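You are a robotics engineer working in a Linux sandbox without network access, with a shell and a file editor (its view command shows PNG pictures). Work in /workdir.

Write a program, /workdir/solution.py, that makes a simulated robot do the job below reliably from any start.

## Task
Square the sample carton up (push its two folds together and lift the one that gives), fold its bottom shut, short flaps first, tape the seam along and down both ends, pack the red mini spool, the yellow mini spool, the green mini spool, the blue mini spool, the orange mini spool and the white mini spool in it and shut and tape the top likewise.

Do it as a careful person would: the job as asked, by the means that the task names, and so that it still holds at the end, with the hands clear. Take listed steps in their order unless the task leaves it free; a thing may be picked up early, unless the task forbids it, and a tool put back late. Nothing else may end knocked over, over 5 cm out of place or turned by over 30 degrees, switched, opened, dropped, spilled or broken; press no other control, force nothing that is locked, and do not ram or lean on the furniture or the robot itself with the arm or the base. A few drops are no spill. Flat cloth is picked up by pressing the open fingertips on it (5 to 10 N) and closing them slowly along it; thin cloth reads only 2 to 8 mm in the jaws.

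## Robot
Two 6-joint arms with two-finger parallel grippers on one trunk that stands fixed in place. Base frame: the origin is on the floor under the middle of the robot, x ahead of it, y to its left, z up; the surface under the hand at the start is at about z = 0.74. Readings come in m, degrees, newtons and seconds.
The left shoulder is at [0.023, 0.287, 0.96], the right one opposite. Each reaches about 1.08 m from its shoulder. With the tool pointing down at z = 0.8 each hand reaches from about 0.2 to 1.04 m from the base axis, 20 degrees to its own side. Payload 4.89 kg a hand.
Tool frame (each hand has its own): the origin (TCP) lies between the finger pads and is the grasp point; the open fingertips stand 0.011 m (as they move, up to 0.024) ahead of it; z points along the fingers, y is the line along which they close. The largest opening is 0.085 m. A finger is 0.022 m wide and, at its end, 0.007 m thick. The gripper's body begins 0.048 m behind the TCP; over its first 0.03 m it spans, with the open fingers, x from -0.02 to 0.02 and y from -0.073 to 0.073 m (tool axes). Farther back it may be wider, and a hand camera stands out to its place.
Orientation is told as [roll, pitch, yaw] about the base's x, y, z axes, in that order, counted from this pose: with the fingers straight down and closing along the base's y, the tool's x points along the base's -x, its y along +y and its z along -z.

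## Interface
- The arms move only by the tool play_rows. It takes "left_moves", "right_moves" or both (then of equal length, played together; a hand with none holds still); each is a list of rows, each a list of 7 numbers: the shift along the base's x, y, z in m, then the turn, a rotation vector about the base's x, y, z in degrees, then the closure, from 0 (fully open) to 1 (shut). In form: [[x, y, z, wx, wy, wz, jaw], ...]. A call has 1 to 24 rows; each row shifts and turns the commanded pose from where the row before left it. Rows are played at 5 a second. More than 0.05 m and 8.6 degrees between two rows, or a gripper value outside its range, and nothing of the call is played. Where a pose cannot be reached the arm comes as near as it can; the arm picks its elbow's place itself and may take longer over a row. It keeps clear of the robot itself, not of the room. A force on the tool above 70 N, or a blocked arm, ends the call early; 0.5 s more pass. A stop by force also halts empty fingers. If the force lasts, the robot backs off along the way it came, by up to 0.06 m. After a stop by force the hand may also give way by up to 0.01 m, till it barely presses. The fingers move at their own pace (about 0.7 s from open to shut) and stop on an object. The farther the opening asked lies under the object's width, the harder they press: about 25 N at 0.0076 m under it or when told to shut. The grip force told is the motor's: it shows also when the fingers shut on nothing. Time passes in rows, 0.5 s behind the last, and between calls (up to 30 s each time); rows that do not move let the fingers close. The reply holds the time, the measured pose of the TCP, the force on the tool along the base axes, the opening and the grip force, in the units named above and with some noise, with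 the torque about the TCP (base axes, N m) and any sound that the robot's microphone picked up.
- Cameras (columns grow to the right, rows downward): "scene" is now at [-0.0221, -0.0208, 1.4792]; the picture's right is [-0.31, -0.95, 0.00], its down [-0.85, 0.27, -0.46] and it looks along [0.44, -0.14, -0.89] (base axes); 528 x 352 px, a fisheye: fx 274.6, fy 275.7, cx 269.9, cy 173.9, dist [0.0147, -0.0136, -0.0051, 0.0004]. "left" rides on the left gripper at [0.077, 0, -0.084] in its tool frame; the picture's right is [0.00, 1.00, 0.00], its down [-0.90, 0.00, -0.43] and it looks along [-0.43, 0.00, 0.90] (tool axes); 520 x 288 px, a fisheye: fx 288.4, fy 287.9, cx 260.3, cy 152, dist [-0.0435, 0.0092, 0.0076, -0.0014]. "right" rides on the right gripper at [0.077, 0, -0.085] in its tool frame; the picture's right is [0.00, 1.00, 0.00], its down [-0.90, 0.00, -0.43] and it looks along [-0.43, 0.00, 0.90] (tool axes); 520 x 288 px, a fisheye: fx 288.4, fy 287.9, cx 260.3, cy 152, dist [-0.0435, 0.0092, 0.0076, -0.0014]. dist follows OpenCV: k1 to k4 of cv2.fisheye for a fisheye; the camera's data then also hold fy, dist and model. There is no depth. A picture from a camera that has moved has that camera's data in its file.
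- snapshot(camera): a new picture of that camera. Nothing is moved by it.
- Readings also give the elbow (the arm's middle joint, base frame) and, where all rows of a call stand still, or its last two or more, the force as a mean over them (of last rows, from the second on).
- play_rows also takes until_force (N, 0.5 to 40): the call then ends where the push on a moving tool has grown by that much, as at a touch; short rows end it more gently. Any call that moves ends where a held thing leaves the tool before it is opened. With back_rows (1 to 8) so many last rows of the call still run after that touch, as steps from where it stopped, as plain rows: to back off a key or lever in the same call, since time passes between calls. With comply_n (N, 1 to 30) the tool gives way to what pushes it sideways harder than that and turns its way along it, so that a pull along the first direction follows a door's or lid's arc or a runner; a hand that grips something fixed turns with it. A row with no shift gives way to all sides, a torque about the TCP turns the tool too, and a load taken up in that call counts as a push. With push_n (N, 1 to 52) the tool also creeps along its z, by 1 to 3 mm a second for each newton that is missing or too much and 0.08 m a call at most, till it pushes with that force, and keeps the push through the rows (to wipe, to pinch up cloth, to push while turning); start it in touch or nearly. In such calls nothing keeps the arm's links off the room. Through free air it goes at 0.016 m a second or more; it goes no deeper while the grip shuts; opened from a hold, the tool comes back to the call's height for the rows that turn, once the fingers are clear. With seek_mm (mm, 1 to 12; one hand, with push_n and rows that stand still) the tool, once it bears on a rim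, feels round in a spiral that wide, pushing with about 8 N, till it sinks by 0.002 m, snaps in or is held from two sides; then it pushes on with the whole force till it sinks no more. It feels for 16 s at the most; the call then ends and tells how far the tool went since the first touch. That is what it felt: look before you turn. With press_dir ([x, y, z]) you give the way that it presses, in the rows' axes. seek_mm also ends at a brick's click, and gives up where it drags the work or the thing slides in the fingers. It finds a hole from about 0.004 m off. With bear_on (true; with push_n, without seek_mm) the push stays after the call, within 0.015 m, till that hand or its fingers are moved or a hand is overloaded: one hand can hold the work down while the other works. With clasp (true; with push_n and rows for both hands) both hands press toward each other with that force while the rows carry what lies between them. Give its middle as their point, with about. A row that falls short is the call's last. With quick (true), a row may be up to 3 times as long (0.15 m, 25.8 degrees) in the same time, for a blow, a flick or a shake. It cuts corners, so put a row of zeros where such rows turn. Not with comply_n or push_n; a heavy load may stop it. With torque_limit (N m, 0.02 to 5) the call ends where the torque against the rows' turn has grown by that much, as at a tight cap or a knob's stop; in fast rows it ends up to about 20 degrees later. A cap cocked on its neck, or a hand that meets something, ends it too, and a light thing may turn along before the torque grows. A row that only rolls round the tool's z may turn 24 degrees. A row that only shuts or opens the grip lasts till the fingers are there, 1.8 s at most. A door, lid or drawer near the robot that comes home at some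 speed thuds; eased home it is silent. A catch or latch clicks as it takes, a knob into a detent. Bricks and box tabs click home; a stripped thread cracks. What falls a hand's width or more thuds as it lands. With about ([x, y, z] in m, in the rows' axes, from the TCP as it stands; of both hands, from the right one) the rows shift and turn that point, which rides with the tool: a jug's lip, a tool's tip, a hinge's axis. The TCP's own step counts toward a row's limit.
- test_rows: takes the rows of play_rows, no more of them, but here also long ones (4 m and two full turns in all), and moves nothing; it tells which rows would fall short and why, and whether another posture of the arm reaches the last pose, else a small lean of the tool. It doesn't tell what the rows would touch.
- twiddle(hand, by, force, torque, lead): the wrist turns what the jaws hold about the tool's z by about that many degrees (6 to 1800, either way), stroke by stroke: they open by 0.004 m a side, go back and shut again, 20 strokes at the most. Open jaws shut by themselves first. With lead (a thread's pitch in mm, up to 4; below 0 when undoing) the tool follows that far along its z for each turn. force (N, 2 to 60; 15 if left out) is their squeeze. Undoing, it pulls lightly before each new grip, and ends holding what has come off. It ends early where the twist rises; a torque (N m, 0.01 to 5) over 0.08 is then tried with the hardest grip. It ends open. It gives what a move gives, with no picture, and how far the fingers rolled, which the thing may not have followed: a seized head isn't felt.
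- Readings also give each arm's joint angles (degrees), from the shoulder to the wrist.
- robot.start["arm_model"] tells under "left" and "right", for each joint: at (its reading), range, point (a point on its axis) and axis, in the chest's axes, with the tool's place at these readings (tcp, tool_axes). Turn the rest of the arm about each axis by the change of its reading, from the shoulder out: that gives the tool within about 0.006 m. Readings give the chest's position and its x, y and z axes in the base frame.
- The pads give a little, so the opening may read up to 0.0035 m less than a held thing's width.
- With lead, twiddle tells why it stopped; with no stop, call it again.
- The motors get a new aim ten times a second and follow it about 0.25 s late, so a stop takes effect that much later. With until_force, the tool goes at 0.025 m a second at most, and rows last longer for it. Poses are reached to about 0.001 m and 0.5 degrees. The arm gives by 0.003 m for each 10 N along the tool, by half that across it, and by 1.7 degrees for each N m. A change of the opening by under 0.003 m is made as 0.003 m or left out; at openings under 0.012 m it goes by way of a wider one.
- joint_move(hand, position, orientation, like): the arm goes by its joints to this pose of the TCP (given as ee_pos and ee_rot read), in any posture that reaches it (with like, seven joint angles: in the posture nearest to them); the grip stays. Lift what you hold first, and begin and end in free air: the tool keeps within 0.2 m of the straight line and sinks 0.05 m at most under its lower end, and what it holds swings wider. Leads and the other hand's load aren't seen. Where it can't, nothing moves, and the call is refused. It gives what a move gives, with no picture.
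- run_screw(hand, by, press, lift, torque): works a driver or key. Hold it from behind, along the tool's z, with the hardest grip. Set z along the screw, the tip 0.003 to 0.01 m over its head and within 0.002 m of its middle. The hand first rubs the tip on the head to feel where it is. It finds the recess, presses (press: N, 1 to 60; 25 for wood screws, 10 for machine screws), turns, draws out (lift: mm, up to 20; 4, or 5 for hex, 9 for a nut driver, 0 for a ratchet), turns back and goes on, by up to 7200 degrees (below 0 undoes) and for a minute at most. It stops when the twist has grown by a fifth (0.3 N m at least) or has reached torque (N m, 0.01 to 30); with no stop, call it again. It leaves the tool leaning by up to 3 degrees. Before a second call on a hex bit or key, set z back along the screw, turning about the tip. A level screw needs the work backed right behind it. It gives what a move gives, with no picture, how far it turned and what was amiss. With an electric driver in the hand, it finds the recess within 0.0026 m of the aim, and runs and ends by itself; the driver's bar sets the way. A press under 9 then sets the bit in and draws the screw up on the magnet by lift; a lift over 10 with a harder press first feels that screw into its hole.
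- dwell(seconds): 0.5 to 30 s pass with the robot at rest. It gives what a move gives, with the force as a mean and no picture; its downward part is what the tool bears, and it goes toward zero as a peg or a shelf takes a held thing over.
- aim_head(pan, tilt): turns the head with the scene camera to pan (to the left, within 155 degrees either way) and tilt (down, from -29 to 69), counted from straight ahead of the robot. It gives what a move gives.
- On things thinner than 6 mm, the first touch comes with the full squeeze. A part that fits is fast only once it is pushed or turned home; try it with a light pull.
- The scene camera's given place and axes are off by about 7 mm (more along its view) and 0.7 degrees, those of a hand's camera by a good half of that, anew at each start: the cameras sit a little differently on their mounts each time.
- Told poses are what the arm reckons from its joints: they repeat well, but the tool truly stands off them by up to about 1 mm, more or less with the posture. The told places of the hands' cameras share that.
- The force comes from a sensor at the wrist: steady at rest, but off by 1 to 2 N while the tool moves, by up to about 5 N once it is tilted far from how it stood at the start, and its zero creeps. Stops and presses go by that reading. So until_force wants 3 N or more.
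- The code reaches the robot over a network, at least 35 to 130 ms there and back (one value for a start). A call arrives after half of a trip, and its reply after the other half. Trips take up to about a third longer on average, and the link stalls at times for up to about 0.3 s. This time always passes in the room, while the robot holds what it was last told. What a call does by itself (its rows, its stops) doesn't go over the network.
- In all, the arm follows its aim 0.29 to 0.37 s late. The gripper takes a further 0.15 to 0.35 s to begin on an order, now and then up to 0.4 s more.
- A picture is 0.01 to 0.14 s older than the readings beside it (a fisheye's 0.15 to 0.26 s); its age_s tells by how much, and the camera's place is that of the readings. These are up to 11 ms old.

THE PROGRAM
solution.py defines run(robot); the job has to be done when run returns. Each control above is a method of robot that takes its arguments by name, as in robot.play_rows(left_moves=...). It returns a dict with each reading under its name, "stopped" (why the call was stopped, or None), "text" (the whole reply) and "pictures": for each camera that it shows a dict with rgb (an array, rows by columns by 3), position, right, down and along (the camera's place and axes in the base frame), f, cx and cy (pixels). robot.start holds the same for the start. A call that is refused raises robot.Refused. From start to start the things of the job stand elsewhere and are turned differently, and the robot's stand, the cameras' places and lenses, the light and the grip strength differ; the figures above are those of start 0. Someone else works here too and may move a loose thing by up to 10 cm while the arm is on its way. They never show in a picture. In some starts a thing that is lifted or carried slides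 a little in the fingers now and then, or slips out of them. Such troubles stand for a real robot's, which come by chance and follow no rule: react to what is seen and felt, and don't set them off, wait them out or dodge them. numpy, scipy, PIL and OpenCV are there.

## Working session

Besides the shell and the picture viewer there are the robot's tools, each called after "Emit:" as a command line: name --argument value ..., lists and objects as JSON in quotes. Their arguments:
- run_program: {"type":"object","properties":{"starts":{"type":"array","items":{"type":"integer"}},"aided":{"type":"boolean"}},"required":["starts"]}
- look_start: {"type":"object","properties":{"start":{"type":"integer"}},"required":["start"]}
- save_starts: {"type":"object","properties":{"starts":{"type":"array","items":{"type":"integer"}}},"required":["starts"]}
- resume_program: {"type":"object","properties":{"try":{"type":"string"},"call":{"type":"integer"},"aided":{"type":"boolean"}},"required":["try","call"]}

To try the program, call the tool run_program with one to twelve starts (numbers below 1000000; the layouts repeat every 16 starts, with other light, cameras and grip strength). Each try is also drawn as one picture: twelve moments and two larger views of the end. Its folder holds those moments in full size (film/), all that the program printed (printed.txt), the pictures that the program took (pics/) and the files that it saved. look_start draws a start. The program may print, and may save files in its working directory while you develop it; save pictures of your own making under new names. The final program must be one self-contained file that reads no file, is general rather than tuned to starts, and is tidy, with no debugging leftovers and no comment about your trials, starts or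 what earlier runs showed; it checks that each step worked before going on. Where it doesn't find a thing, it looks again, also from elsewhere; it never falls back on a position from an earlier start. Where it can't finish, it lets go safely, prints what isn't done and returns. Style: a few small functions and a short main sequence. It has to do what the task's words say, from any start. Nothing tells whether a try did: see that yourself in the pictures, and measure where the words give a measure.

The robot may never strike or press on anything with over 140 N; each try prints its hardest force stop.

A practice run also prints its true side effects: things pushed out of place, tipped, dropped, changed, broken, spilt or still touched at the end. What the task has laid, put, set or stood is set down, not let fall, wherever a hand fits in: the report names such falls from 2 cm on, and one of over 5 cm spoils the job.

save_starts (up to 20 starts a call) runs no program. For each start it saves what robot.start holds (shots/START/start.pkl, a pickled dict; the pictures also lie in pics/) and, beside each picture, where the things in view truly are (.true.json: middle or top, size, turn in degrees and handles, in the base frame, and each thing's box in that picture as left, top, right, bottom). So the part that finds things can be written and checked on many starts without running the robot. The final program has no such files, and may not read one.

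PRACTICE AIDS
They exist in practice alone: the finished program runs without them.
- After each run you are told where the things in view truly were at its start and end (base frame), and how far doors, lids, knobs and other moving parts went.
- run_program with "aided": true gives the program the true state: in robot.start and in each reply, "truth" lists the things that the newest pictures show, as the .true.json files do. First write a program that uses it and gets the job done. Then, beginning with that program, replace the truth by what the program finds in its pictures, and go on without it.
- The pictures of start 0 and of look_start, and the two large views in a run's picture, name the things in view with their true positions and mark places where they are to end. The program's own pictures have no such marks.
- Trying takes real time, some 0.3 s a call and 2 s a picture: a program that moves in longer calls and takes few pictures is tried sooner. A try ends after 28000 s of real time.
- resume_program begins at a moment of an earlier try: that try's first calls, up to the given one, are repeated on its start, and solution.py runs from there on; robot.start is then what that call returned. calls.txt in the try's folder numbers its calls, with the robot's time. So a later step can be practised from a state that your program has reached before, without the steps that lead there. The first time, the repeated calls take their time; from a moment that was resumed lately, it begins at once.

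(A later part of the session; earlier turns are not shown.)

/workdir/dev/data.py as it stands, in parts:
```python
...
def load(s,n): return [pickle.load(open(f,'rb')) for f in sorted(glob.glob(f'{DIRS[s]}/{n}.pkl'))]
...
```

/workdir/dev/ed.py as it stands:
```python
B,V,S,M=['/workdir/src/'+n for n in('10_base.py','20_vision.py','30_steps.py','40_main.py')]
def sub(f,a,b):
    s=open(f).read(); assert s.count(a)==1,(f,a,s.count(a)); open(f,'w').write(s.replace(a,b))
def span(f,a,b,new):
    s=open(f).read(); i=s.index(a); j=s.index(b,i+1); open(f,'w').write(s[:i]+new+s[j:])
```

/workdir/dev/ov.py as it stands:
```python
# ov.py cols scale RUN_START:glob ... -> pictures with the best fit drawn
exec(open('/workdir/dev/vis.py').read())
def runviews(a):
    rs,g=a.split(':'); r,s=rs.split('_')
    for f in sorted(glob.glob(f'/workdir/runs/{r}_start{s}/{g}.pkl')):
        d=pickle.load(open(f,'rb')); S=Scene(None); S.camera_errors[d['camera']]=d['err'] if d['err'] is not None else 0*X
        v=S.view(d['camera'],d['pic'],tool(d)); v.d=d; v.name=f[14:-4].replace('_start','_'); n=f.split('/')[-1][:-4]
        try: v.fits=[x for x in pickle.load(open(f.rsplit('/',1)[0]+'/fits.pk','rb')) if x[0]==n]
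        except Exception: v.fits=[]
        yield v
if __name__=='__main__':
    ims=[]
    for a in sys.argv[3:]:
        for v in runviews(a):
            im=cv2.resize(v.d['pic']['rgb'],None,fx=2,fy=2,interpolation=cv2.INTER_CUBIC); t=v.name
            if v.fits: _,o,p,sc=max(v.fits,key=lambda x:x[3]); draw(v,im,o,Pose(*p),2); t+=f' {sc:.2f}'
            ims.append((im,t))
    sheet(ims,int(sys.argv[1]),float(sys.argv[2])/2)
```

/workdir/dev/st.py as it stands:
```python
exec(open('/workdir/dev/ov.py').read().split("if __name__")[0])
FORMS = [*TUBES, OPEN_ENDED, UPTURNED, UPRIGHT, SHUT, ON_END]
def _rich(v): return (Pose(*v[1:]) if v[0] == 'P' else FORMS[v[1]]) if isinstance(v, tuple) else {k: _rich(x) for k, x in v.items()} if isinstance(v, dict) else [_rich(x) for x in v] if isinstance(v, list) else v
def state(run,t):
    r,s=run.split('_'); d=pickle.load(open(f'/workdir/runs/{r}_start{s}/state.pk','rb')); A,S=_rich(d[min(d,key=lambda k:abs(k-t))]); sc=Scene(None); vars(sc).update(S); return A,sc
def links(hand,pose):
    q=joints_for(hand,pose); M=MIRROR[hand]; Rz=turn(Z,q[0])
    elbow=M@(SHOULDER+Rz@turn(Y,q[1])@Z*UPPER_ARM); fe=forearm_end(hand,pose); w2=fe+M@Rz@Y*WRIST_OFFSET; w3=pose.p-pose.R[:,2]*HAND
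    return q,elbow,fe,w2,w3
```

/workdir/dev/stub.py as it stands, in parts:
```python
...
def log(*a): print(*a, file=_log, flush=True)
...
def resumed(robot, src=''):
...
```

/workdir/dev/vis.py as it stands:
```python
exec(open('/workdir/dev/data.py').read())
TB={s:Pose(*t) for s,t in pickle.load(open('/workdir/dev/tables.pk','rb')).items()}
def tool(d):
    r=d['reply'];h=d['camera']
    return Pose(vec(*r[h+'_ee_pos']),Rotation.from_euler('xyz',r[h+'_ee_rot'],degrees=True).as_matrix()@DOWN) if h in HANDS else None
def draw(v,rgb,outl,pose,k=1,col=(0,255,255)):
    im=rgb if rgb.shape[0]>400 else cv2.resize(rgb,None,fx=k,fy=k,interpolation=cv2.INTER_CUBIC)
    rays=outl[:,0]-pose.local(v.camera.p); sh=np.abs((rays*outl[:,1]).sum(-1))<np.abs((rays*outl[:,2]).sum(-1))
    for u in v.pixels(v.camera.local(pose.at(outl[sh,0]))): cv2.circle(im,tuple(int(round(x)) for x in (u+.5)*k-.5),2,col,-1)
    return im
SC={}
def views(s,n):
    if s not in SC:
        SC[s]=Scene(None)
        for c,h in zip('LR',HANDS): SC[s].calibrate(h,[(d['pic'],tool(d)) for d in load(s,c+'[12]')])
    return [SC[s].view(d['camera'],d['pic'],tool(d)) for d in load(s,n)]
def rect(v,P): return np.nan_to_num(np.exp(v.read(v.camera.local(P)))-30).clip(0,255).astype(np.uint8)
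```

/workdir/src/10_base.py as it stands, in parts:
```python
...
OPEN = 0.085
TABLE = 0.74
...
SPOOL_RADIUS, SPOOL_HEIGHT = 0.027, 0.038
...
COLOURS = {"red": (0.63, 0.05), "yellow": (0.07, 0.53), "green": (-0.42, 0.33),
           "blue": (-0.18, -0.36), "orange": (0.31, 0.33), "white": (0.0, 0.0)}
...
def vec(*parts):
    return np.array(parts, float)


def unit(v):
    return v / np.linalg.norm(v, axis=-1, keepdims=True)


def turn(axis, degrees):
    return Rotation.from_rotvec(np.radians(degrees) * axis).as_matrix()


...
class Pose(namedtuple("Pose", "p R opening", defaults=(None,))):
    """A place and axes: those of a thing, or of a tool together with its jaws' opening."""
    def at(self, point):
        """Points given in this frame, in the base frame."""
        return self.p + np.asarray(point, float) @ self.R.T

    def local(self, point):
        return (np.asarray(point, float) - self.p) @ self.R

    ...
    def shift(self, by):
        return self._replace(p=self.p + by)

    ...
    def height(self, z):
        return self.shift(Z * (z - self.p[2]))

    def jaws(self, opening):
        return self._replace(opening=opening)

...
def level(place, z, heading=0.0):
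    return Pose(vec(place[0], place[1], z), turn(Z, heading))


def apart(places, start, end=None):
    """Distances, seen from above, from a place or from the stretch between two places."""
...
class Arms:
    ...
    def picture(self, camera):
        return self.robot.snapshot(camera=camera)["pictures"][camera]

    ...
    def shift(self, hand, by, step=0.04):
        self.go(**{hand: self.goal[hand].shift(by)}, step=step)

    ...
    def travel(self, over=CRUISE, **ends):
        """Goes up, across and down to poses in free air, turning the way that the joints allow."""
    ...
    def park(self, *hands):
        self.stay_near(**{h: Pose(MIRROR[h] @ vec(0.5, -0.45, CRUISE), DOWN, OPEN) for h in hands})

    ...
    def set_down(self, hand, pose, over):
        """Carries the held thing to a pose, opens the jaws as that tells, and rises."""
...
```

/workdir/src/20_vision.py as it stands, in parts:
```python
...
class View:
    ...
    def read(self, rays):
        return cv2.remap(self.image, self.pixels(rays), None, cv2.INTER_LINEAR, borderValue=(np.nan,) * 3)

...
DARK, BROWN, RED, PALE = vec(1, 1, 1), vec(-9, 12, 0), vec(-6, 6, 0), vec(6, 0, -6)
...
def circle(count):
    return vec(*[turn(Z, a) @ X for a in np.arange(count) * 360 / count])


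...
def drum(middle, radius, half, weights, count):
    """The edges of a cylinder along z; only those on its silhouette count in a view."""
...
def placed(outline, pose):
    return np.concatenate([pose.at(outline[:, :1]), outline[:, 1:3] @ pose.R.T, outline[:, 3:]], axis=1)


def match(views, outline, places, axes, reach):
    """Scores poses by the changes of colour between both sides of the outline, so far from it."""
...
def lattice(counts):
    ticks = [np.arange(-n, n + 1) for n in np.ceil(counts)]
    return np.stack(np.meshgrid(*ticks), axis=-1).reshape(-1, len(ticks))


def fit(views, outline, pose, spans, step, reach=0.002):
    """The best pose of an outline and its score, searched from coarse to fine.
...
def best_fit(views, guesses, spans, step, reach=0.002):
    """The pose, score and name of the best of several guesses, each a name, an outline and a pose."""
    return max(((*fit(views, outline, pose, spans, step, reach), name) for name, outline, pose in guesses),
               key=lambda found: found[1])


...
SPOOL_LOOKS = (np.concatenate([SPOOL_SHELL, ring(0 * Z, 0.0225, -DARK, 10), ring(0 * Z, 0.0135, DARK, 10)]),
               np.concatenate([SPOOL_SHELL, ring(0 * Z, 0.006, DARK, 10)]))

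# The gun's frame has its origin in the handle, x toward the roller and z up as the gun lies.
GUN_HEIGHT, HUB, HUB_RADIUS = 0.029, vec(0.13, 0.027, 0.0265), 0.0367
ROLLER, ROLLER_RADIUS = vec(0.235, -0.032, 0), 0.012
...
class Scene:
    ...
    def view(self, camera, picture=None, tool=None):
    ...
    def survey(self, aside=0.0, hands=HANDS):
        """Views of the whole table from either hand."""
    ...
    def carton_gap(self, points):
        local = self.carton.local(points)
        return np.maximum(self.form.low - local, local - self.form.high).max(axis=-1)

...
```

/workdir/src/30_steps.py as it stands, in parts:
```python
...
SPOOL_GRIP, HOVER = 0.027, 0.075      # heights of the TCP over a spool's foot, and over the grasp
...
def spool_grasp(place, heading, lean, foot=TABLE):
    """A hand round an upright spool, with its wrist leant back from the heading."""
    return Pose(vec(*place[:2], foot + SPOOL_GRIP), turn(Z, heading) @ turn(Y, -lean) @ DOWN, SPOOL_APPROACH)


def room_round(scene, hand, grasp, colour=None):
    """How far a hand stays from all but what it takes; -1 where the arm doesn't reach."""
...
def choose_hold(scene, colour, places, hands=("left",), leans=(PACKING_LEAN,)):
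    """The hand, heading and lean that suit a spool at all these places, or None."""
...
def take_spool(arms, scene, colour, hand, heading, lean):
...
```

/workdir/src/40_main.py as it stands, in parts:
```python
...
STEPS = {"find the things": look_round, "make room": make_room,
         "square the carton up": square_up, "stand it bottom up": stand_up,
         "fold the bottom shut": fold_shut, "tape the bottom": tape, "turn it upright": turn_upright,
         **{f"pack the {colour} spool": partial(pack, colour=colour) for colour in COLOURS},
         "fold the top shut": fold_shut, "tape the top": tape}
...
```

Emit:
resume_program --try "054_start126" --call 331

```text
start 126: the program ran to its end; ended at 1452 s after 211 calls; force stops 0; side effects: none; picture: runs/055_start126/film.png
truly, at the start (base frame, m): sample carton middle [0.825, -0.115, 0.742], turned -90.0 degrees; mini spool middle [0.696, 0.059, 0.759], turned 140.0 degrees; sample carton inside top [0.78, -0.115, 0.828], turned -90.0 degrees; mini spool middle [0.677, 0.216, 0.759], turned 155.0 degrees; mini spool middle [0.787, 0.271, 0.759], turned 60.0 degrees; mini spool middle [0.831, 0.064, 0.759], turned 135.0 degrees; mini spool middle [0.765, 0.166, 0.759], turned 10.0 degrees; mini spool middle [1.019, 0.18, 0.759], turned -14.0 degrees; sample carton back bottom flap middle [0.731, -0.285, 0.752], turned to 0.0 degrees (shut 90.0, open 0.0); sample carton front bottom flap middle [0.731, -0.115, 0.742], turned to 0.0 degrees (shut 90.0, open 0.0); sample carton left bottom flap middle [0.735, -0.08, 0.749], turned to 0.0 degrees (shut 90.0, open 0.0); sample carton back wall middle [0.825, -0.285, 0.752], turned to 178.0 degrees (shut 90.0, open 0.0);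 sample carton left wall middle [0.825, -0.08, 0.749], turned to 2.0 degrees (shut 90.0, open 0.0); sample carton back top flap middle [0.919, -0.285, 0.752], turned to 0.0 degrees (shut 90.0, open 0.0); sample carton front top flap middle [0.919, -0.115, 0.742], turned to 0.0 degrees (shut 90.0, open 0.0); sample carton left top flap middle [0.915, -0.08, 0.749], turned to 0.0 degrees (shut 90.0, open 0.0)
truly, at the end (base frame, m): sample carton middle [0.684, -0.18, 0.792], turned 145.0 degrees; sample carton front top flap middle [0.709, -0.145, 0.843], turned to 90.2 degrees (shut 90.0, open 0.0)
truly, parts that move: sample carton back bottom flap turns from 90 (shut) to 0 (open) degrees: 0 at the start, 0 to 90.3 on the way, 90 at the end; sample carton front bottom flap turns from 90 (shut) to 0 (open) degrees: 0 at the start, -1.5 to 90.3 on the way, 90 at the end; sample carton left bottom flap turns from 90 (shut) to 0 (open) degrees: 0 at the start, 0 to 92.3 on the way, 89.7 at the end; sample carton back wall turns from 90 (shut) to 0 (open) degrees: 178 at the start, 48.2 to 178 on the way, 88.5 at the end; sample carton left wall turns from 90 (shut) to 0 (open) degrees: 2 at the start, 2 to 131.8 on the way, 91.5 at the end; sample carton back top flap turns from 90 (shut) to 0 (open) degrees: 0 at the start, 0 to 90.3 on the way, 90.3 at the end; sample carton front top flap turns from 90 (shut) to 0 (open) degrees: 0 at the start, -0.5 to 90.3 on the way, 90.2 at the end; sample carton left top flap turns from 90 (shut) to 0 (open) degrees: 0 at the start, 0 to 91.2 on the way, 90 at the end
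Trouble: the right hand lost what it carried
Trouble: the gun does not sit well in the hand
Trouble: the right hand lost what it carried
left to do []
```

```bash
cd /workdir; dev/lq 055_126 | grep -v "look_at\|let_go\|fetch_gun.sh\|\.pr \|find_gun *$" | cut -c1-96 | sed 's/ e\[[^]]*\]//' | awk '/#|!|draw/'; cat > dev/t9.py <<'E'
def test(robot):
    "lays the spools on their sides and takes pictures of them"
    a, s = resumed(robot); STEPS['find the things'](a, s); a.park('right'); rng = np.random.default_rng(int(s.carton.p[0] * 1e5)); laid = {}
    for c in COLOURS:
        p = s.spools[c]
        for first, last in ((40, -50), (-50, 40)):
            hold = choose_hold(s, c, [p], leans=(first,))
            H = [h for h in range(-180, 180, 10) if room_round(s, 'left', spool_grasp(p, h, last), c) > .012]
            if hold and H:
                h = rng.choice(H); take_spool(a, s, c, *hold); a.set_down('left', spool_grasp(p, h, last, TABLE + .001), s.clear_height); s.spools[c] = p; laid[c] = (p, h); break
    log('laid', laid); pickle.dump(laid, open('laid.pk', 'wb')); s.survey(0, ('left',))
    for c in laid:
        hold = choose_hold(s, c, [s.spools[c]], leans=(15, 25, -45))
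        a.travel(left=spool_grasp(s.spools[c], *hold[1:]).shift(Z * HOVER).jaws(OPEN), over=s.clear_height); a.picture('left', 'near_' + c)
    a.park('left')
E
dev/build t9
```

```text
## tape the top 838.6
 # p001_find_carton | box [ 0.736 -0.111 0.792] h55.7 s0.50
 # p002_find_gun | [ 0.933 -0.140 0.74 ] h-129.2 s0.41
 # p004_find_gun | [ 0.934 -0.141 0.74 ] h-129.7 s0.52
891.7 draw_gun_.tr r[915 -198 840] F[0 1 0] o0 
913.6 draw_gun_.sh r[841 -336 825] F[4 8 21] o0 
914.8 draw_gun_.sh r[839 -340 872] F[1 1 -1] o0 
 # p005_find_gun | [ 0.857 -0.281 0.74 ] h-129.3 s0.49
 # p007_find_gun | [ 0.857 -0.282 0.74 ] h-129.9 s0.53
 # p008_find_gun | [ 0.801 -0.587 0.74 ] h1.3 s0.54
 # p010_find_gun | [ 0.802 -0.585 0.74 ] h0.9 s0.58
 # p011_gun_under_hand | [ 0.719 -0.587 0.769 ] h0.5 s0.66
 ! stopped 1091.9 stopped in row 4 (right hand): the held thing left the tool; the commanded pos
 !! 1091.9 Trouble('the right hand lost what it carried')
## tape the top 1103.8
 # p012_find_carton | box [ 0.735 -0.111 0.792] h55.2 s0.50
 # p013_find_gun | [ 0.798 -0.588 0.74 ] h0.5 s0.55
 # p015_find_gun | [ 0.799 -0.588 0.74 ] h0.0 s0.57
 # p016_gun_under_hand | [ 0.714 -0.588 0.769 ] h-0.5 s0.68
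 # p017_gun_in_hand | [ 0.933 -0.258 0.881] h172.2 s0.33
 !! 1173.4 Trouble('the gun does not sit well in the hand')
## tape the top 1188.8
 # p018_find_carton | box [ 0.735 -0.111 0.792] h55.2 s0.50
 # p019_find_gun | [ 0.832 -0.557 0.74 ] h5.0 s0.54
 # p021_find_gun | [ 0.833 -0.556 0.74 ] h4.8 s0.58
 # p022_gun_under_hand | [ 0.750 -0.563 0.769 ] h4.4 s0.67
 ! stopped 1253.9 stopped in row 4 (right hand): the held thing left the tool; the commanded pos
 !! 1253.9 Trouble('the right hand lost what it carried')
## tape the top 1265.0
 # p023_find_carton | box [ 0.735 -0.110 0.792] h55.0 s0.50
 # p024_find_gun | [ 0.829 -0.562 0.74 ] h7.1 s0.54
 # p026_find_gun | [ 0.829 -0.561 0.74 ] h6.8 s0.57
 # p027_gun_under_hand | [ 0.747 -0.571 0.769 ] h6.2 s0.67
 # p028_gun_in_hand | [ 0.925 -0.277 0.887] h143.0 s0.53
 # p029_gun_in_hand | [ 0.812 -0.197 0.972 ] h-31.4 s0.53
 ! stopped 1364.9 stopped in row 3 (left hand): the held thing left the tool; the commanded pose
 # p030_gun_in_hand | [ 0.602 -0.049 0.974] h-35.1 s0.54
 # p031_find_carton | box [ 0.735 -0.110 0.792] h54.8 s0.46
 # p032_check_tape 
 # p033_check_tape 
```

Emit:
run_program --starts '[104,106,111,132]' --aided true

```text
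start 104: the program ran to its end; ended at 106 s after 51 calls; force stops 0; side effects: none; picture: runs/056_start104/film.png
truly, at the start (base frame, m): sample carton middle [0.725, -0.215, 0.742], turned -90.0 degrees; mini spool middle [0.602, 0.102, 0.759], turned 5.0 degrees; sample carton inside top [0.68, -0.215, 0.828], turned -90.0 degrees; mini spool middle [0.677, 0.169, 0.759], turned 82.0 degrees; mini spool middle [0.834, 0.042, 0.759], turned -109.0 degrees; mini spool middle [0.819, 0.137, 0.759], turned 52.0 degrees; mini spool middle [0.919, -0.021, 0.759], turned -143.0 degrees; mini spool middle [0.903, 0.124, 0.759], turned -7.0 degrees; sample carton left bottom flap middle [0.635, -0.18, 0.749], turned to 0.0 degrees (shut 90.0, open 0.0); sample carton front bottom flap middle [0.631, -0.215, 0.742], turned to 0.0 degrees (shut 90.0, open 0.0); sample carton left wall middle [0.725, -0.18, 0.749], turned to 2.0 degrees (shut 90.0, open 0.0); sample carton back bottom flap middle [0.631, -0.385, 0.752], turned to 0.0 degrees (shut 90.0, open 0.0); sample carton back wall middle [0.725, -0.385, 0.752], turned to 178.0 degrees (shut 90.0, open 0.0); sample carton left top flap middle [0.815, -0.18, 0.749], turned to 0.0 degrees (shut 90.0, open 0.0); sample carton front top flap middle [0.819, -0.215, 0.742], turned to 0.0 degrees (shut 90.0, open 0.0); sample carton back top flap middle [0.819, -0.385, 0.752], turned to 0.0 degrees (shut 90.0, open 0.0)
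truly, at the end (base frame, m): sample carton middle [0.725, -0.215, 0.742], turned -90.0 degrees; mini spool middle [0.606, 0.109, 0.767], turned 160.0 degrees; sample carton inside top [0.68, -0.215, 0.828], turned -90.0 degrees; mini spool middle [0.67, 0.173, 0.767], turned 40.0 degrees; mini spool middle [0.838, 0.048, 0.767], turned 130.0 degrees; mini spool middle [0.819, 0.137, 0.759], turned 52.0 degrees; mini spool middle [0.919, -0.021, 0.759], turned -143.0 degrees; mini spool middle [0.903, 0.124, 0.759], turned -7.0 degrees; sample carton back bottom flap middle [0.631, -0.385, 0.752], turned to 0.0 degrees (shut 90.0, open 0.0); sample carton back wall middle [0.725, -0.385, 0.752], turned to 178.0 degrees (shut 90.0, open 0.0); sample carton front bottom flap middle [0.631, -0.215, 0.742], turned to 0.0 degrees (shut 90.0, open 0.0); red tape gun middle [0.738, -0.638, 0.769], turned 5.0 degrees; sample carton left bottom flap middle [0.635, -0.18, 0.749], turned to 0.0 degrees (shut 90.0, open 0.0)
truly, parts that move: sample carton left bottom flap turns from 90 (shut) to 0 (open) degrees: 0 at the start, 0 to 0 on the way, 0 at the end; sample carton front bottom flap turns from 90 (shut) to 0 (open) degrees: 0 at the start, 0 to 0 on the way, 0 at the end; sample carton left wall turns from 90 (shut) to 0 (open) degrees: 2 at the start, 2 to 2 on the way, 2 at the end; sample carton back bottom flap turns from 90 (shut) to 0 (open) degrees: 0 at the start, 0 to 0 on the way, 0 at the end; sample carton back wall turns from 90 (shut) to 0 (open) degrees: 178 at the start, 178 to 178 on the way, 178 at the end; sample carton left top flap turns from 90 (shut) to 0 (open) degrees: 0 at the start, 0 to 0 on the way, 0 at the end; sample carton front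 top flap turns from 90 (shut) to 0 (open) degrees: 0 at the start, 0 to 0 on the way, 0 at the end; sample carton back top flap turns from 90 (shut) to 0 (open) degrees: 0 at the start, 0 to 0 on the way, 0 at the end

start 106: the program ran to its end; ended at 100 s after 44 calls; force stops 0; side effects: none; picture: runs/056_start106/film.png
truly, at the start (base frame, m): sample carton middle [0.72, -0.079, 0.742], turned -84.0 degrees; mini spool middle [0.547, 0.117, 0.759], turned 57.0 degrees; sample carton inside top [0.675, -0.084, 0.828], turned -84.0 degrees; mini spool middle [0.864, 0.261, 0.759], turned -122.0 degrees; mini spool middle [0.676, 0.1, 0.759], turned 169.0 degrees; mini spool middle [0.751, 0.13, 0.759], turned 172.0 degrees; mini spool middle [0.838, 0.116, 0.759], turned -176.0 degrees; mini spool middle [0.66, 0.29, 0.759], turned -160.0 degrees; sample carton front bottom flap middle [0.626, -0.09, 0.742], turned to 0.0 degrees (shut 90.0, open 0.0); sample carton left bottom flap middle [0.626, -0.054, 0.749], turned to 0.0 degrees (shut 90.0, open 0.0); sample carton back bottom flap middle [0.645, -0.258, 0.752], turned to 0.0 degrees (shut 90.0, open 0.0); sample carton left wall middle [0.716, -0.045, 0.749], turned to 2.0 degrees (shut 90.0, open 0.0); sample carton back wall middle [0.738, -0.248, 0.752], turned to 178.0 degrees (shut 90.0, open 0.0); sample carton left top flap middle [0.805, -0.035, 0.749], turned to 0.0 degrees (shut 90.0, open 0.0); sample carton front top flap middle [0.813, -0.069, 0.742], turned to 0.0 degrees (shut 90.0, open 0.0); sample carton back top flap middle [0.831, -0.238, 0.752], turned to 0.0 degrees (shut 90.0, open 0.0)
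truly, at the end (base frame, m): mini spool middle [0.554, 0.123, 0.767], turned -40.0 degrees; sample carton inside top [0.675, -0.084, 0.828], turned -84.0 degrees; mini spool middle [0.87, 0.264, 0.767], turned 140.0 degrees; mini spool middle [0.682, 0.106, 0.767], turned -20.0 degrees; mini spool middle [0.751, 0.13, 0.759], turned 172.0 degrees; mini spool middle [0.838, 0.116, 0.759], turned -176.0 degrees; mini spool middle [0.692, 0.199, 0.759], turned -158.0 degrees; sample carton left wall middle [0.716, -0.045, 0.749], turned to 2.0 degrees (shut 90.0, open 0.0); sample carton left bottom flap middle [0.626, -0.054, 0.749], turned to 0.0 degrees (shut 90.0, open 0.0); sample carton left top flap middle [0.805, -0.035, 0.749], turned to 0.0 degrees (shut 90.0, open 0.0); red tape gun middle [0.689, -0.488, 0.769], turned 5.0 degrees; sample carton front bottom flap middle [0.626, -0.09, 0.742], turned to 0.0 degrees (shut 90.0, open 0.0); sample carton front top flap middle [0.813, -0.069, 0.742], turned to 0.0 degrees (shut 90.0, open 0.0); sample carton back bottom flap middle [0.645, -0.258, 0.752], turned to 0.0 degrees (shut 90.0, open 0.0); carton leaflet middle [1.064, 0.12, 0.873], turned -90.0 degrees
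truly, parts that move: sample carton front bottom flap turns from 90 (shut) to 0 (open) degrees: 0 at the start, 0 to 0 on the way, 0 at the end; sample carton left bottom flap turns from 90 (shut) to 0 (open) degrees: 0 at the start, 0 to 0 on the way, 0 at the end; sample carton back bottom flap turns from 90 (shut) to 0 (open) degrees: 0 at the start, 0 to 0 on the way, 0 at the end; sample carton left wall turns from 90 (shut) to 0 (open) degrees: 2 at the start, 2 to 2 on the way, 2 at the end; sample carton back wall turns from 90 (shut) to 0 (open) degrees: 178 at the start, 178 to 178 on the way, 178 at the end; sample carton left top flap turns from 90 (shut) to 0 (open) degrees: 0 at the start, 0 to 0 on the way, 0 at the end; sample carton front top flap turns from 90 (shut) to 0 (open) degrees: 0 at the start, 0 to 0 on the way, 0 at the end; sample carton back top flap turns from 90 (shut) to 0 (open) degrees: 0 at the start, 0 to 0 on the way, 0 at the end
EXC

start 111: the program ran to its end; ended at 185 s after 86 calls; force stops 0; side effects: none; picture: runs/056_start111/film.png
truly, at the start (base frame, m): sample carton middle [0.714, -0.151, 0.742], turned -89.0 degrees; mini spool middle [0.555, 0.032, 0.759], turned 9.0 degrees; sample carton inside top [0.669, -0.151, 0.828], turned -89.0 degrees; mini spool middle [0.578, 0.217, 0.759], turned -21.0 degrees; mini spool middle [0.803, 0.199, 0.759], turned 164.0 degrees; mini spool middle [0.703, 0.112, 0.759], turned 0.0 degrees; mini spool middle [0.673, 0.236, 0.759], turned 49.0 degrees; mini spool middle [0.783, 0.04, 0.759], turned 13.0 degrees; sample carton back bottom flap middle [0.622, -0.322, 0.752], turned to 0.0 degrees (shut 90.0, open 0.0); sample carton front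 bottom flap middle [0.62, -0.152, 0.742], turned to 0.0 degrees (shut 90.0, open 0.0); sample carton left bottom flap middle [0.623, -0.117, 0.749], turned to 0.0 degrees (shut 90.0, open 0.0); sample carton back wall middle [0.716, -0.32, 0.752], turned to 178.0 degrees (shut 90.0, open 0.0); sample carton left wall middle [0.713, -0.115, 0.749], turned to 2.0 degrees (shut 90.0, open 0.0); sample carton back top flap middle [0.81, -0.319, 0.752], turned to 0.0 degrees (shut 90.0, open 0.0); sample carton front top flap middle [0.807, -0.149, 0.742], turned to 0.0 degrees (shut 90.0, open 0.0); sample carton left top flap middle [0.803, -0.114, 0.749], turned to 0.0 degrees (shut 90.0, open 0.0)
truly, at the end (base frame, m): sample carton middle [0.714, -0.151, 0.742], turned -89.0 degrees; mini spool middle [0.563, 0.027, 0.767], turned 100.0 degrees; sample carton inside top [0.669, -0.151, 0.828], turned -89.0 degrees; mini spool middle [0.583, 0.221, 0.767], turned 130.0 degrees; mini spool middle [0.805, 0.203, 0.767], turned 10.0 degrees; mini spool middle [0.711, 0.111, 0.767], turned -80.0 degrees; mini spool middle [0.665, 0.234, 0.767], turned 109.0 degrees; mini spool middle [0.787, 0.045, 0.767], turned -30.0 degrees; sample carton back bottom flap middle [0.622, -0.322, 0.752], turned to 0.0 degrees (shut 90.0, open 0.0); sample carton back wall middle [0.716, -0.32, 0.752], turned to 178.0 degrees (shut 90.0, open 0.0)
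truly, parts that move: sample carton back bottom flap turns from 90 (shut) to 0 (open) degrees: 0 at the start, 0 to 0 on the way, 0 at the end; sample carton front bottom flap turns from 90 (shut) to 0 (open) degrees: 0 at the start, 0 to 0 on the way, 0 at the end; sample carton left bottom flap turns from 90 (shut) to 0 (open) degrees: 0 at the start, 0 to 0 on the way, 0 at the end; sample carton back wall turns from 90 (shut) to 0 (open) degrees: 178 at the start, 178 to 178 on the way, 178 at the end; sample carton left wall turns from 90 (shut) to 0 (open) degrees: 2 at the start, 2 to 2 on the way, 2 at the end; sample carton back top flap turns from 90 (shut) to 0 (open) degrees: 0 at the start, 0 to 0 on the way, 0 at the end; sample carton front top flap turns from 90 (shut) to 0 (open) degrees: 0 at the start, 0 to 0 on the way, 0 at the end; sample carton left top flap turns from 90 (shut) to 0 (open) degrees: 0 at the start, 0 to 0 on the way, 0 at the end

start 132: the program ran to its end; ended at 130 s after 62 calls; force stops 0; side effects: none; picture: runs/056_start132/film.png
truly, at the start (base frame, m): sample carton middle [0.675, -0.165, 0.742], turned -90.0 degrees; mini spool middle [0.729, 0.193, 0.759], turned 178.0 degrees; sample carton inside top [0.63, -0.165, 0.828], turned -90.0 degrees; mini spool middle [0.643, 0.21, 0.759], turned 109.0 degrees; mini spool middle [0.68, 0.03, 0.759], turned -90.0 degrees; mini spool middle [0.553, 0.123, 0.759], turned -72.0 degrees; mini spool middle [0.852, -0.004, 0.759], turned 62.0 degrees; mini spool middle [0.812, 0.164, 0.759], turned 75.0 degrees; sample carton back bottom flap middle [0.581, -0.335, 0.752], turned to 0.0 degrees (shut 90.0, open 0.0); sample carton front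 bottom flap middle [0.581, -0.165, 0.742], turned to 0.0 degrees (shut 90.0, open 0.0); sample carton left bottom flap middle [0.585, -0.13, 0.749], turned to 0.0 degrees (shut 90.0, open 0.0); sample carton back wall middle [0.675, -0.335, 0.752], turned to 178.0 degrees (shut 90.0, open 0.0); sample carton left wall middle [0.675, -0.13, 0.749], turned to 2.0 degrees (shut 90.0, open 0.0); sample carton back top flap middle [0.769, -0.335, 0.752], turned to 0.0 degrees (shut 90.0, open 0.0); sample carton front top flap middle [0.769, -0.165, 0.742], turned to 0.0 degrees (shut 90.0, open 0.0); sample carton left top flap middle [0.765, -0.13, 0.749], turned to 0.0 degrees (shut 90.0, open 0.0)
truly, at the end (base frame, m): sample carton middle [0.675, -0.165, 0.742], turned -90.0 degrees; mini spool middle [0.729, 0.193, 0.759], turned 178.0 degrees; sample carton inside top [0.63, -0.165, 0.828], turned -90.0 degrees; mini spool middle [0.643, 0.21, 0.759], turned 109.0 degrees; mini spool middle [0.687, 0.035, 0.767], turned 120.0 degrees; mini spool middle [0.552, 0.132, 0.767], turned -170.0 degrees; mini spool middle [0.854, 0.002, 0.767], turned -30.0 degrees; mini spool middle [0.814, 0.171, 0.767], turned 1.0 degrees; sample carton back bottom flap middle [0.581, -0.335, 0.752], turned to 0.0 degrees (shut 90.0, open 0.0); sample carton back wall middle [0.675, -0.335, 0.752], turned to 178.0 degrees (shut 90.0, open 0.0); red tape gun middle [0.689, -0.588, 0.769], turned 5.0 degrees; sample carton back top flap middle [0.769, -0.335, 0.752], turned to 0.0 degrees (shut 90.0, open 0.0)
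truly, parts that move: sample carton back bottom flap turns from 90 (shut) to 0 (open) degrees: 0 at the start, 0 to 0 on the way, 0 at the end; sample carton front bottom flap turns from 90 (shut) to 0 (open) degrees: 0 at the start, 0 to 0 on the way, 0 at the end; sample carton left bottom flap turns from 90 (shut) to 0 (open) degrees: 0 at the start, 0 to 0 on the way, 0 at the end; sample carton back wall turns from 90 (shut) to 0 (open) degrees: 178 at the start, 178 to 178 on the way, 178 at the end; sample carton left wall turns from 90 (shut) to 0 (open) degrees: 2 at the start, 2 to 2 on the way, 2 at the end; sample carton back top flap turns from 90 (shut) to 0 (open) degrees: 0 at the start, 0 to 0 on the way, 0 at the end; sample carton front top flap turns from 90 (shut) to 0 (open) degrees: 0 at the start, 0 to 0 on the way, 0 at the end; sample carton left top flap turns from 90 (shut) to 0 (open) degrees: 0 at the start, 0 to 0 on the way, 0 at the end
```

```bash
cd /workdir; python3 dev/ov.py 3 1 '056_111:near*' '056_111:p01[345]*'
```

```text
(no output)
```

View /workdir/pics/v.png

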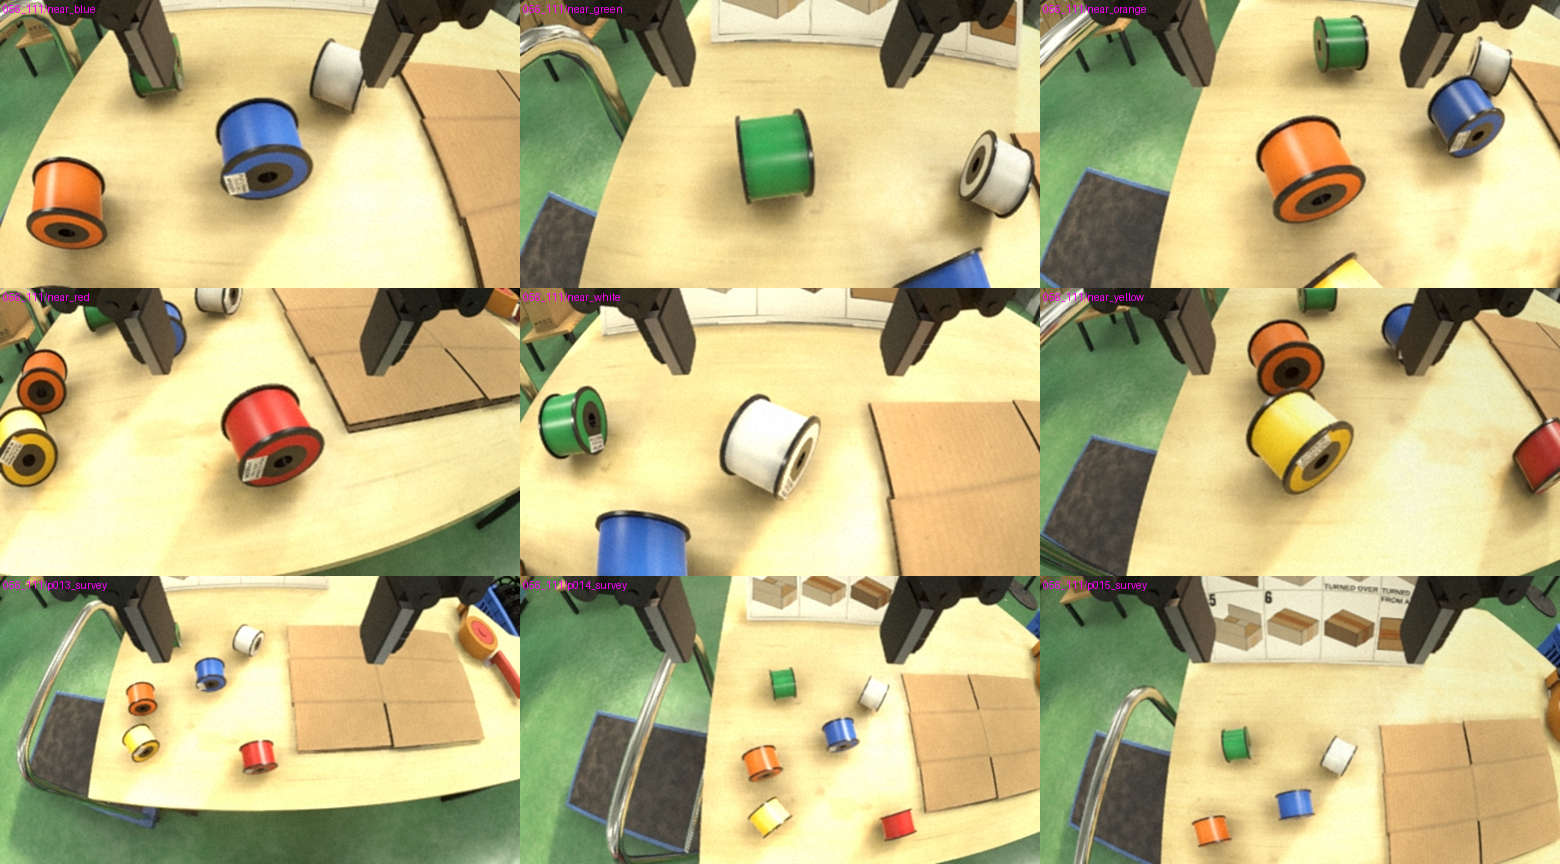

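```bash
cd /workdir && python3 - <<'E'
exec(open('dev/ed.py').read())
sub(V,'''
# The gun's frame has''','''# The flanges of a spool that lies on its side with its axis along x, from the same height.
SPOOL_ON_SIDE = placed(
    np.concatenate([drum(0 * Z, SPOOL_RADIUS, SPOOL_HEIGHT / 2, DARK, 16)[:32],
                    [(out * SPOOL_RADIUS + end * 0.016, -end, -99 * X + end, DARK)
                     for out in circle(16)[5:12] for end in (Z, -Z)]]),
    Pose(Z * (SPOOL_RADIUS - SPOOL_HEIGHT), turn(Y, 90)))

# The gun's frame has''')
sub(V,'-99 * X + end','9 * X')
E
cat > /tmp/e7.py <<'E'
exec(open('/workdir/dev/st.py').read())
import time
def both(v,p):
    u=best_fit([v],[(0,l,level(p,p[2])) for l in SPOOL_LOOKS],(.025,.025,0,0,0,0),.002,.0015)
    l=fit([v],SPOOL_ON_SIDE,level(p,p[2]),(.025,.025,0,0,0,90),.002,.0015); return u[1],l[1],l[0]
for r in('056_104','056_111','056_132'):
    laid=pickle.load(open(f'/workdir/runs/056_start{r[4:]}/laid.pk','rb')); o=r
    for c,(p,h) in laid.items():
        v=next(runviews(f'{r}:near_{c}')); u,l,P=both(v,p); T=min((x for x in v.d['truth'] if x['name']=='mini spool'),key=lambda x:apart(vec(*x['centre']),p))
        o+=f" {c[0]} {u:.2f}/{l:.2f} e{1000*apart(P.p,vec(*T['centre'])):.0f},{(P.heading-h+90)%180-90:.0f}"
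    print(o)
R=[]
for run in sorted(glob.glob('/workdir/runs/05[234]_*'))[::2]:
    for v in runviews(run[14:17]+'_'+run.split('start')[1]+':*spool_under'):
        R.append(both(v,Pose(*max(v.fits,key=lambda x:x[3])[2]).p)[:2])
R=np.array(R); print(len(R),'upright: lying score max',R[:,1].max(),'worst',R[np.argsort(R[:,0]-R[:,1])[:6]].round(2).tolist())
for r,t in(('056_104',0),('056_111',0),('056_132',0),('054_133','p04[678]*'),('054_129','p00[135]*'),('052_105','p00[135]*'),('053_114','p00[135]*')):
    V=list(runviews(f'{r}:{t or "*survey"}'))[-3:]; _,s=state(r,728 if r=='054_133' else 60)
    if t and t[2]=='0': V=[s.view('left',v.d['pic'],tool(v.d)) for v in V]
    places=s.table.at(vec(0.27,-0.45,SPOOL_HEIGHT)+lattice((87,147,0))*0.003); places=places[s.carton_gap(places-Z*SPOOL_HEIGHT)>0.015]; t0=time.time()
    m=lambda look,h:match(V,look,places,np.broadcast_to(turn(Z,h),(len(places),3,3)),.0025)
    U=np.max([m(l,0) for l in SPOOL_LOOKS],0); L=np.max([m(SPOOL_ON_SIDE,h) for h in range(0,180,20)],0); S=np.maximum(U,L); o=r
    for k in range(8):
        i=S.argmax(); near=apart(places,places[i])<.05; o+=f' {U[near].max():.2f}/{L[near].max():.2f}'; S[near]=0
    print(o.replace('0.','.'),round(time.time()-t0))
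E
time python3 /tmp/e7.py
```

```text
056_104 r 0.24/0.50 e2,1 y 0.20/0.53 e2,0 g 0.19/0.49 e2,0
056_111 r 0.28/0.49 e3,1 y 0.23/0.51 e2,-0 g 0.23/0.60 e1,-0 b 0.31/0.51 e2,0 o 0.23/0.54 e2,0 w 0.16/0.49 e1,-1
056_132 g 0.30/0.53 e2,-0 b 0.23/0.60 e1,-0 o 0.22/0.54 e1,1 w 0.17/0.69 e1,0
141 upright: lying score max 0.3703522423576058 worst [[0.42, 0.32], [0.52, 0.37], [0.49, 0.32], [0.53, 0.35], [0.52, 0.34], [0.48, 0.29]]
056_104 .44/.15 .42/.15 .42/.16 .20/.30 .26/.21 .22/.18 .13/.20 .20/.16 8
056_111 .17/.39 .20/.36 .15/.34 .07/.31 .26/.24 .22/.24 .20/.23 .23/.20 8
056_132 .49/.17 .36/.16 .18/.31 .23/.29 .07/.27 .23/.25 .23/.19 .07/.27 8
054_133 .23/.34 .08/.28 .17/.26 .07/.25 .07/.22 .07/.25 .19/.16 .06/.26 10
054_129 .41/.17 .40/.18 .40/.16 .38/.15 .38/.15 .37/.13 .18/.22 .21/.15 9
052_105 .47/.14 .43/.15 .41/.14 .37/.16 .33/.14 .30/.11 .22/.14 .16/.14 10
053_114 .50/.16 .46/.17 .43/.18 .41/.16 .39/.16 .38/.16 .14/.21 .14/.17 10
real	2m4.433s
user	1m53.443s
sys	0m11.033s
```

```bash
cd /workdir; cat > /tmp/e8.py <<'E'
exec(open('/workdir/dev/st.py').read())
ROT=Pose(Z*(SPOOL_RADIUS-SPOOL_HEIGHT),turn(Y,90))
def flange(out_off,in_off):
    return placed(vec(*[(o*SPOOL_RADIUS+Z*(.019+out_off),unit(o+Z),unit(o-Z),DARK) for o in circle(16)],*[(o*SPOOL_RADIUS+Z*(.0165-in_off),-Z,9*X,DARK) for o in circle(16)[6:11]]),ROT)
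def arc(k):
    return placed(vec(*[(o*.0265+Z*(.0177+s*k),s*Z,9*X,DARK) for o in circle(16)[5:12] for s in(1,-1)]),ROT)
for nm,F,reach in(('sil',flange(0,0),.0025),('sil4',flange(.001,.003),.004),('arc',arc(.003),.003)):
  print(nm)
  for r,t in(('056_104',0),('056_111',0),('056_132',0),('054_133','p04[678]*')):
    V=list(runviews(f'{r}:{t or "*survey"}'))[-3:]; _,s=state(r,728 if r=='054_133' else 60)
    T=[vec(.791,.354,.767)] if t else list({tuple(np.round(x['centre'],2)):vec(*x['centre']) for v in V for x in v.d['truth'] if x['name']=='mini spool'}.values())
    places=s.table.at(vec(0.27,-0.45,SPOOL_HEIGHT)+lattice((87,147,0))*0.003); places=places[s.carton_gap(places-Z*SPOOL_HEIGHT)>0.015]
    M=np.array([match(V,F,places,np.broadcast_to(turn(Z,h),(len(places),3,3)),reach) for h in range(0,360,15)]); L=np.minimum(M[:12],M[12:]).max(0)
    far=np.all([apart(places,p)>.05 for p in T],0); i=np.argmax(L*far)
    print(' ',r,[round(float(L[apart(places,p)<.01].max()),2) for p in T if p[2]>.763],'false',L[i].round(2),s.table.local(places[i])[:2].round(2))
E
time python3 /tmp/e8.py
```

```text
sil
  056_104 [0.26, 0.31, 0.27] false 0.14 [ 0.2  -0.86]
  056_111 [0.25, 0.26, 0.17, 0.27, 0.32, 0.33] false 0.19 [ 0.46 -0.89]
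  056_132 [0.27, 0.24, 0.32, 0.29] false 0.16 [ 0.2  -0.87]
  054_133 [0.3] false 0.17 [ 0.52 -0.5 ]
sil4
  056_104 [0.38, 0.38, 0.42] false 0.2 [ 0.17 -0.88]
  056_111 [0.36, 0.39, 0.3, 0.38, 0.44, 0.38] false 0.25 [ 0.46 -0.89]
  056_132 [0.41, 0.41, 0.43, 0.3] false 0.29 [ 0.53 -0.88]
  054_133 [0.34] false 0.21 [ 0.52 -0.49]
arc
  056_104 [0.22, 0.33, 0.31] false 0.19 [ 0.53 -0.89]
  056_111 [0.19, 0.28, 0.23, 0.27, 0.32, 0.39] false 0.19 [ 0.53 -0.89]
  056_132 [0.27, 0.25, 0.29, 0.3] false 0.28 [ 0.51 -0.88]
  054_133 [0.46] false 0.16 [ 0.01 -0.64]
real	1m49.902s
user	1m48.613s
sys	0m0.145s
```

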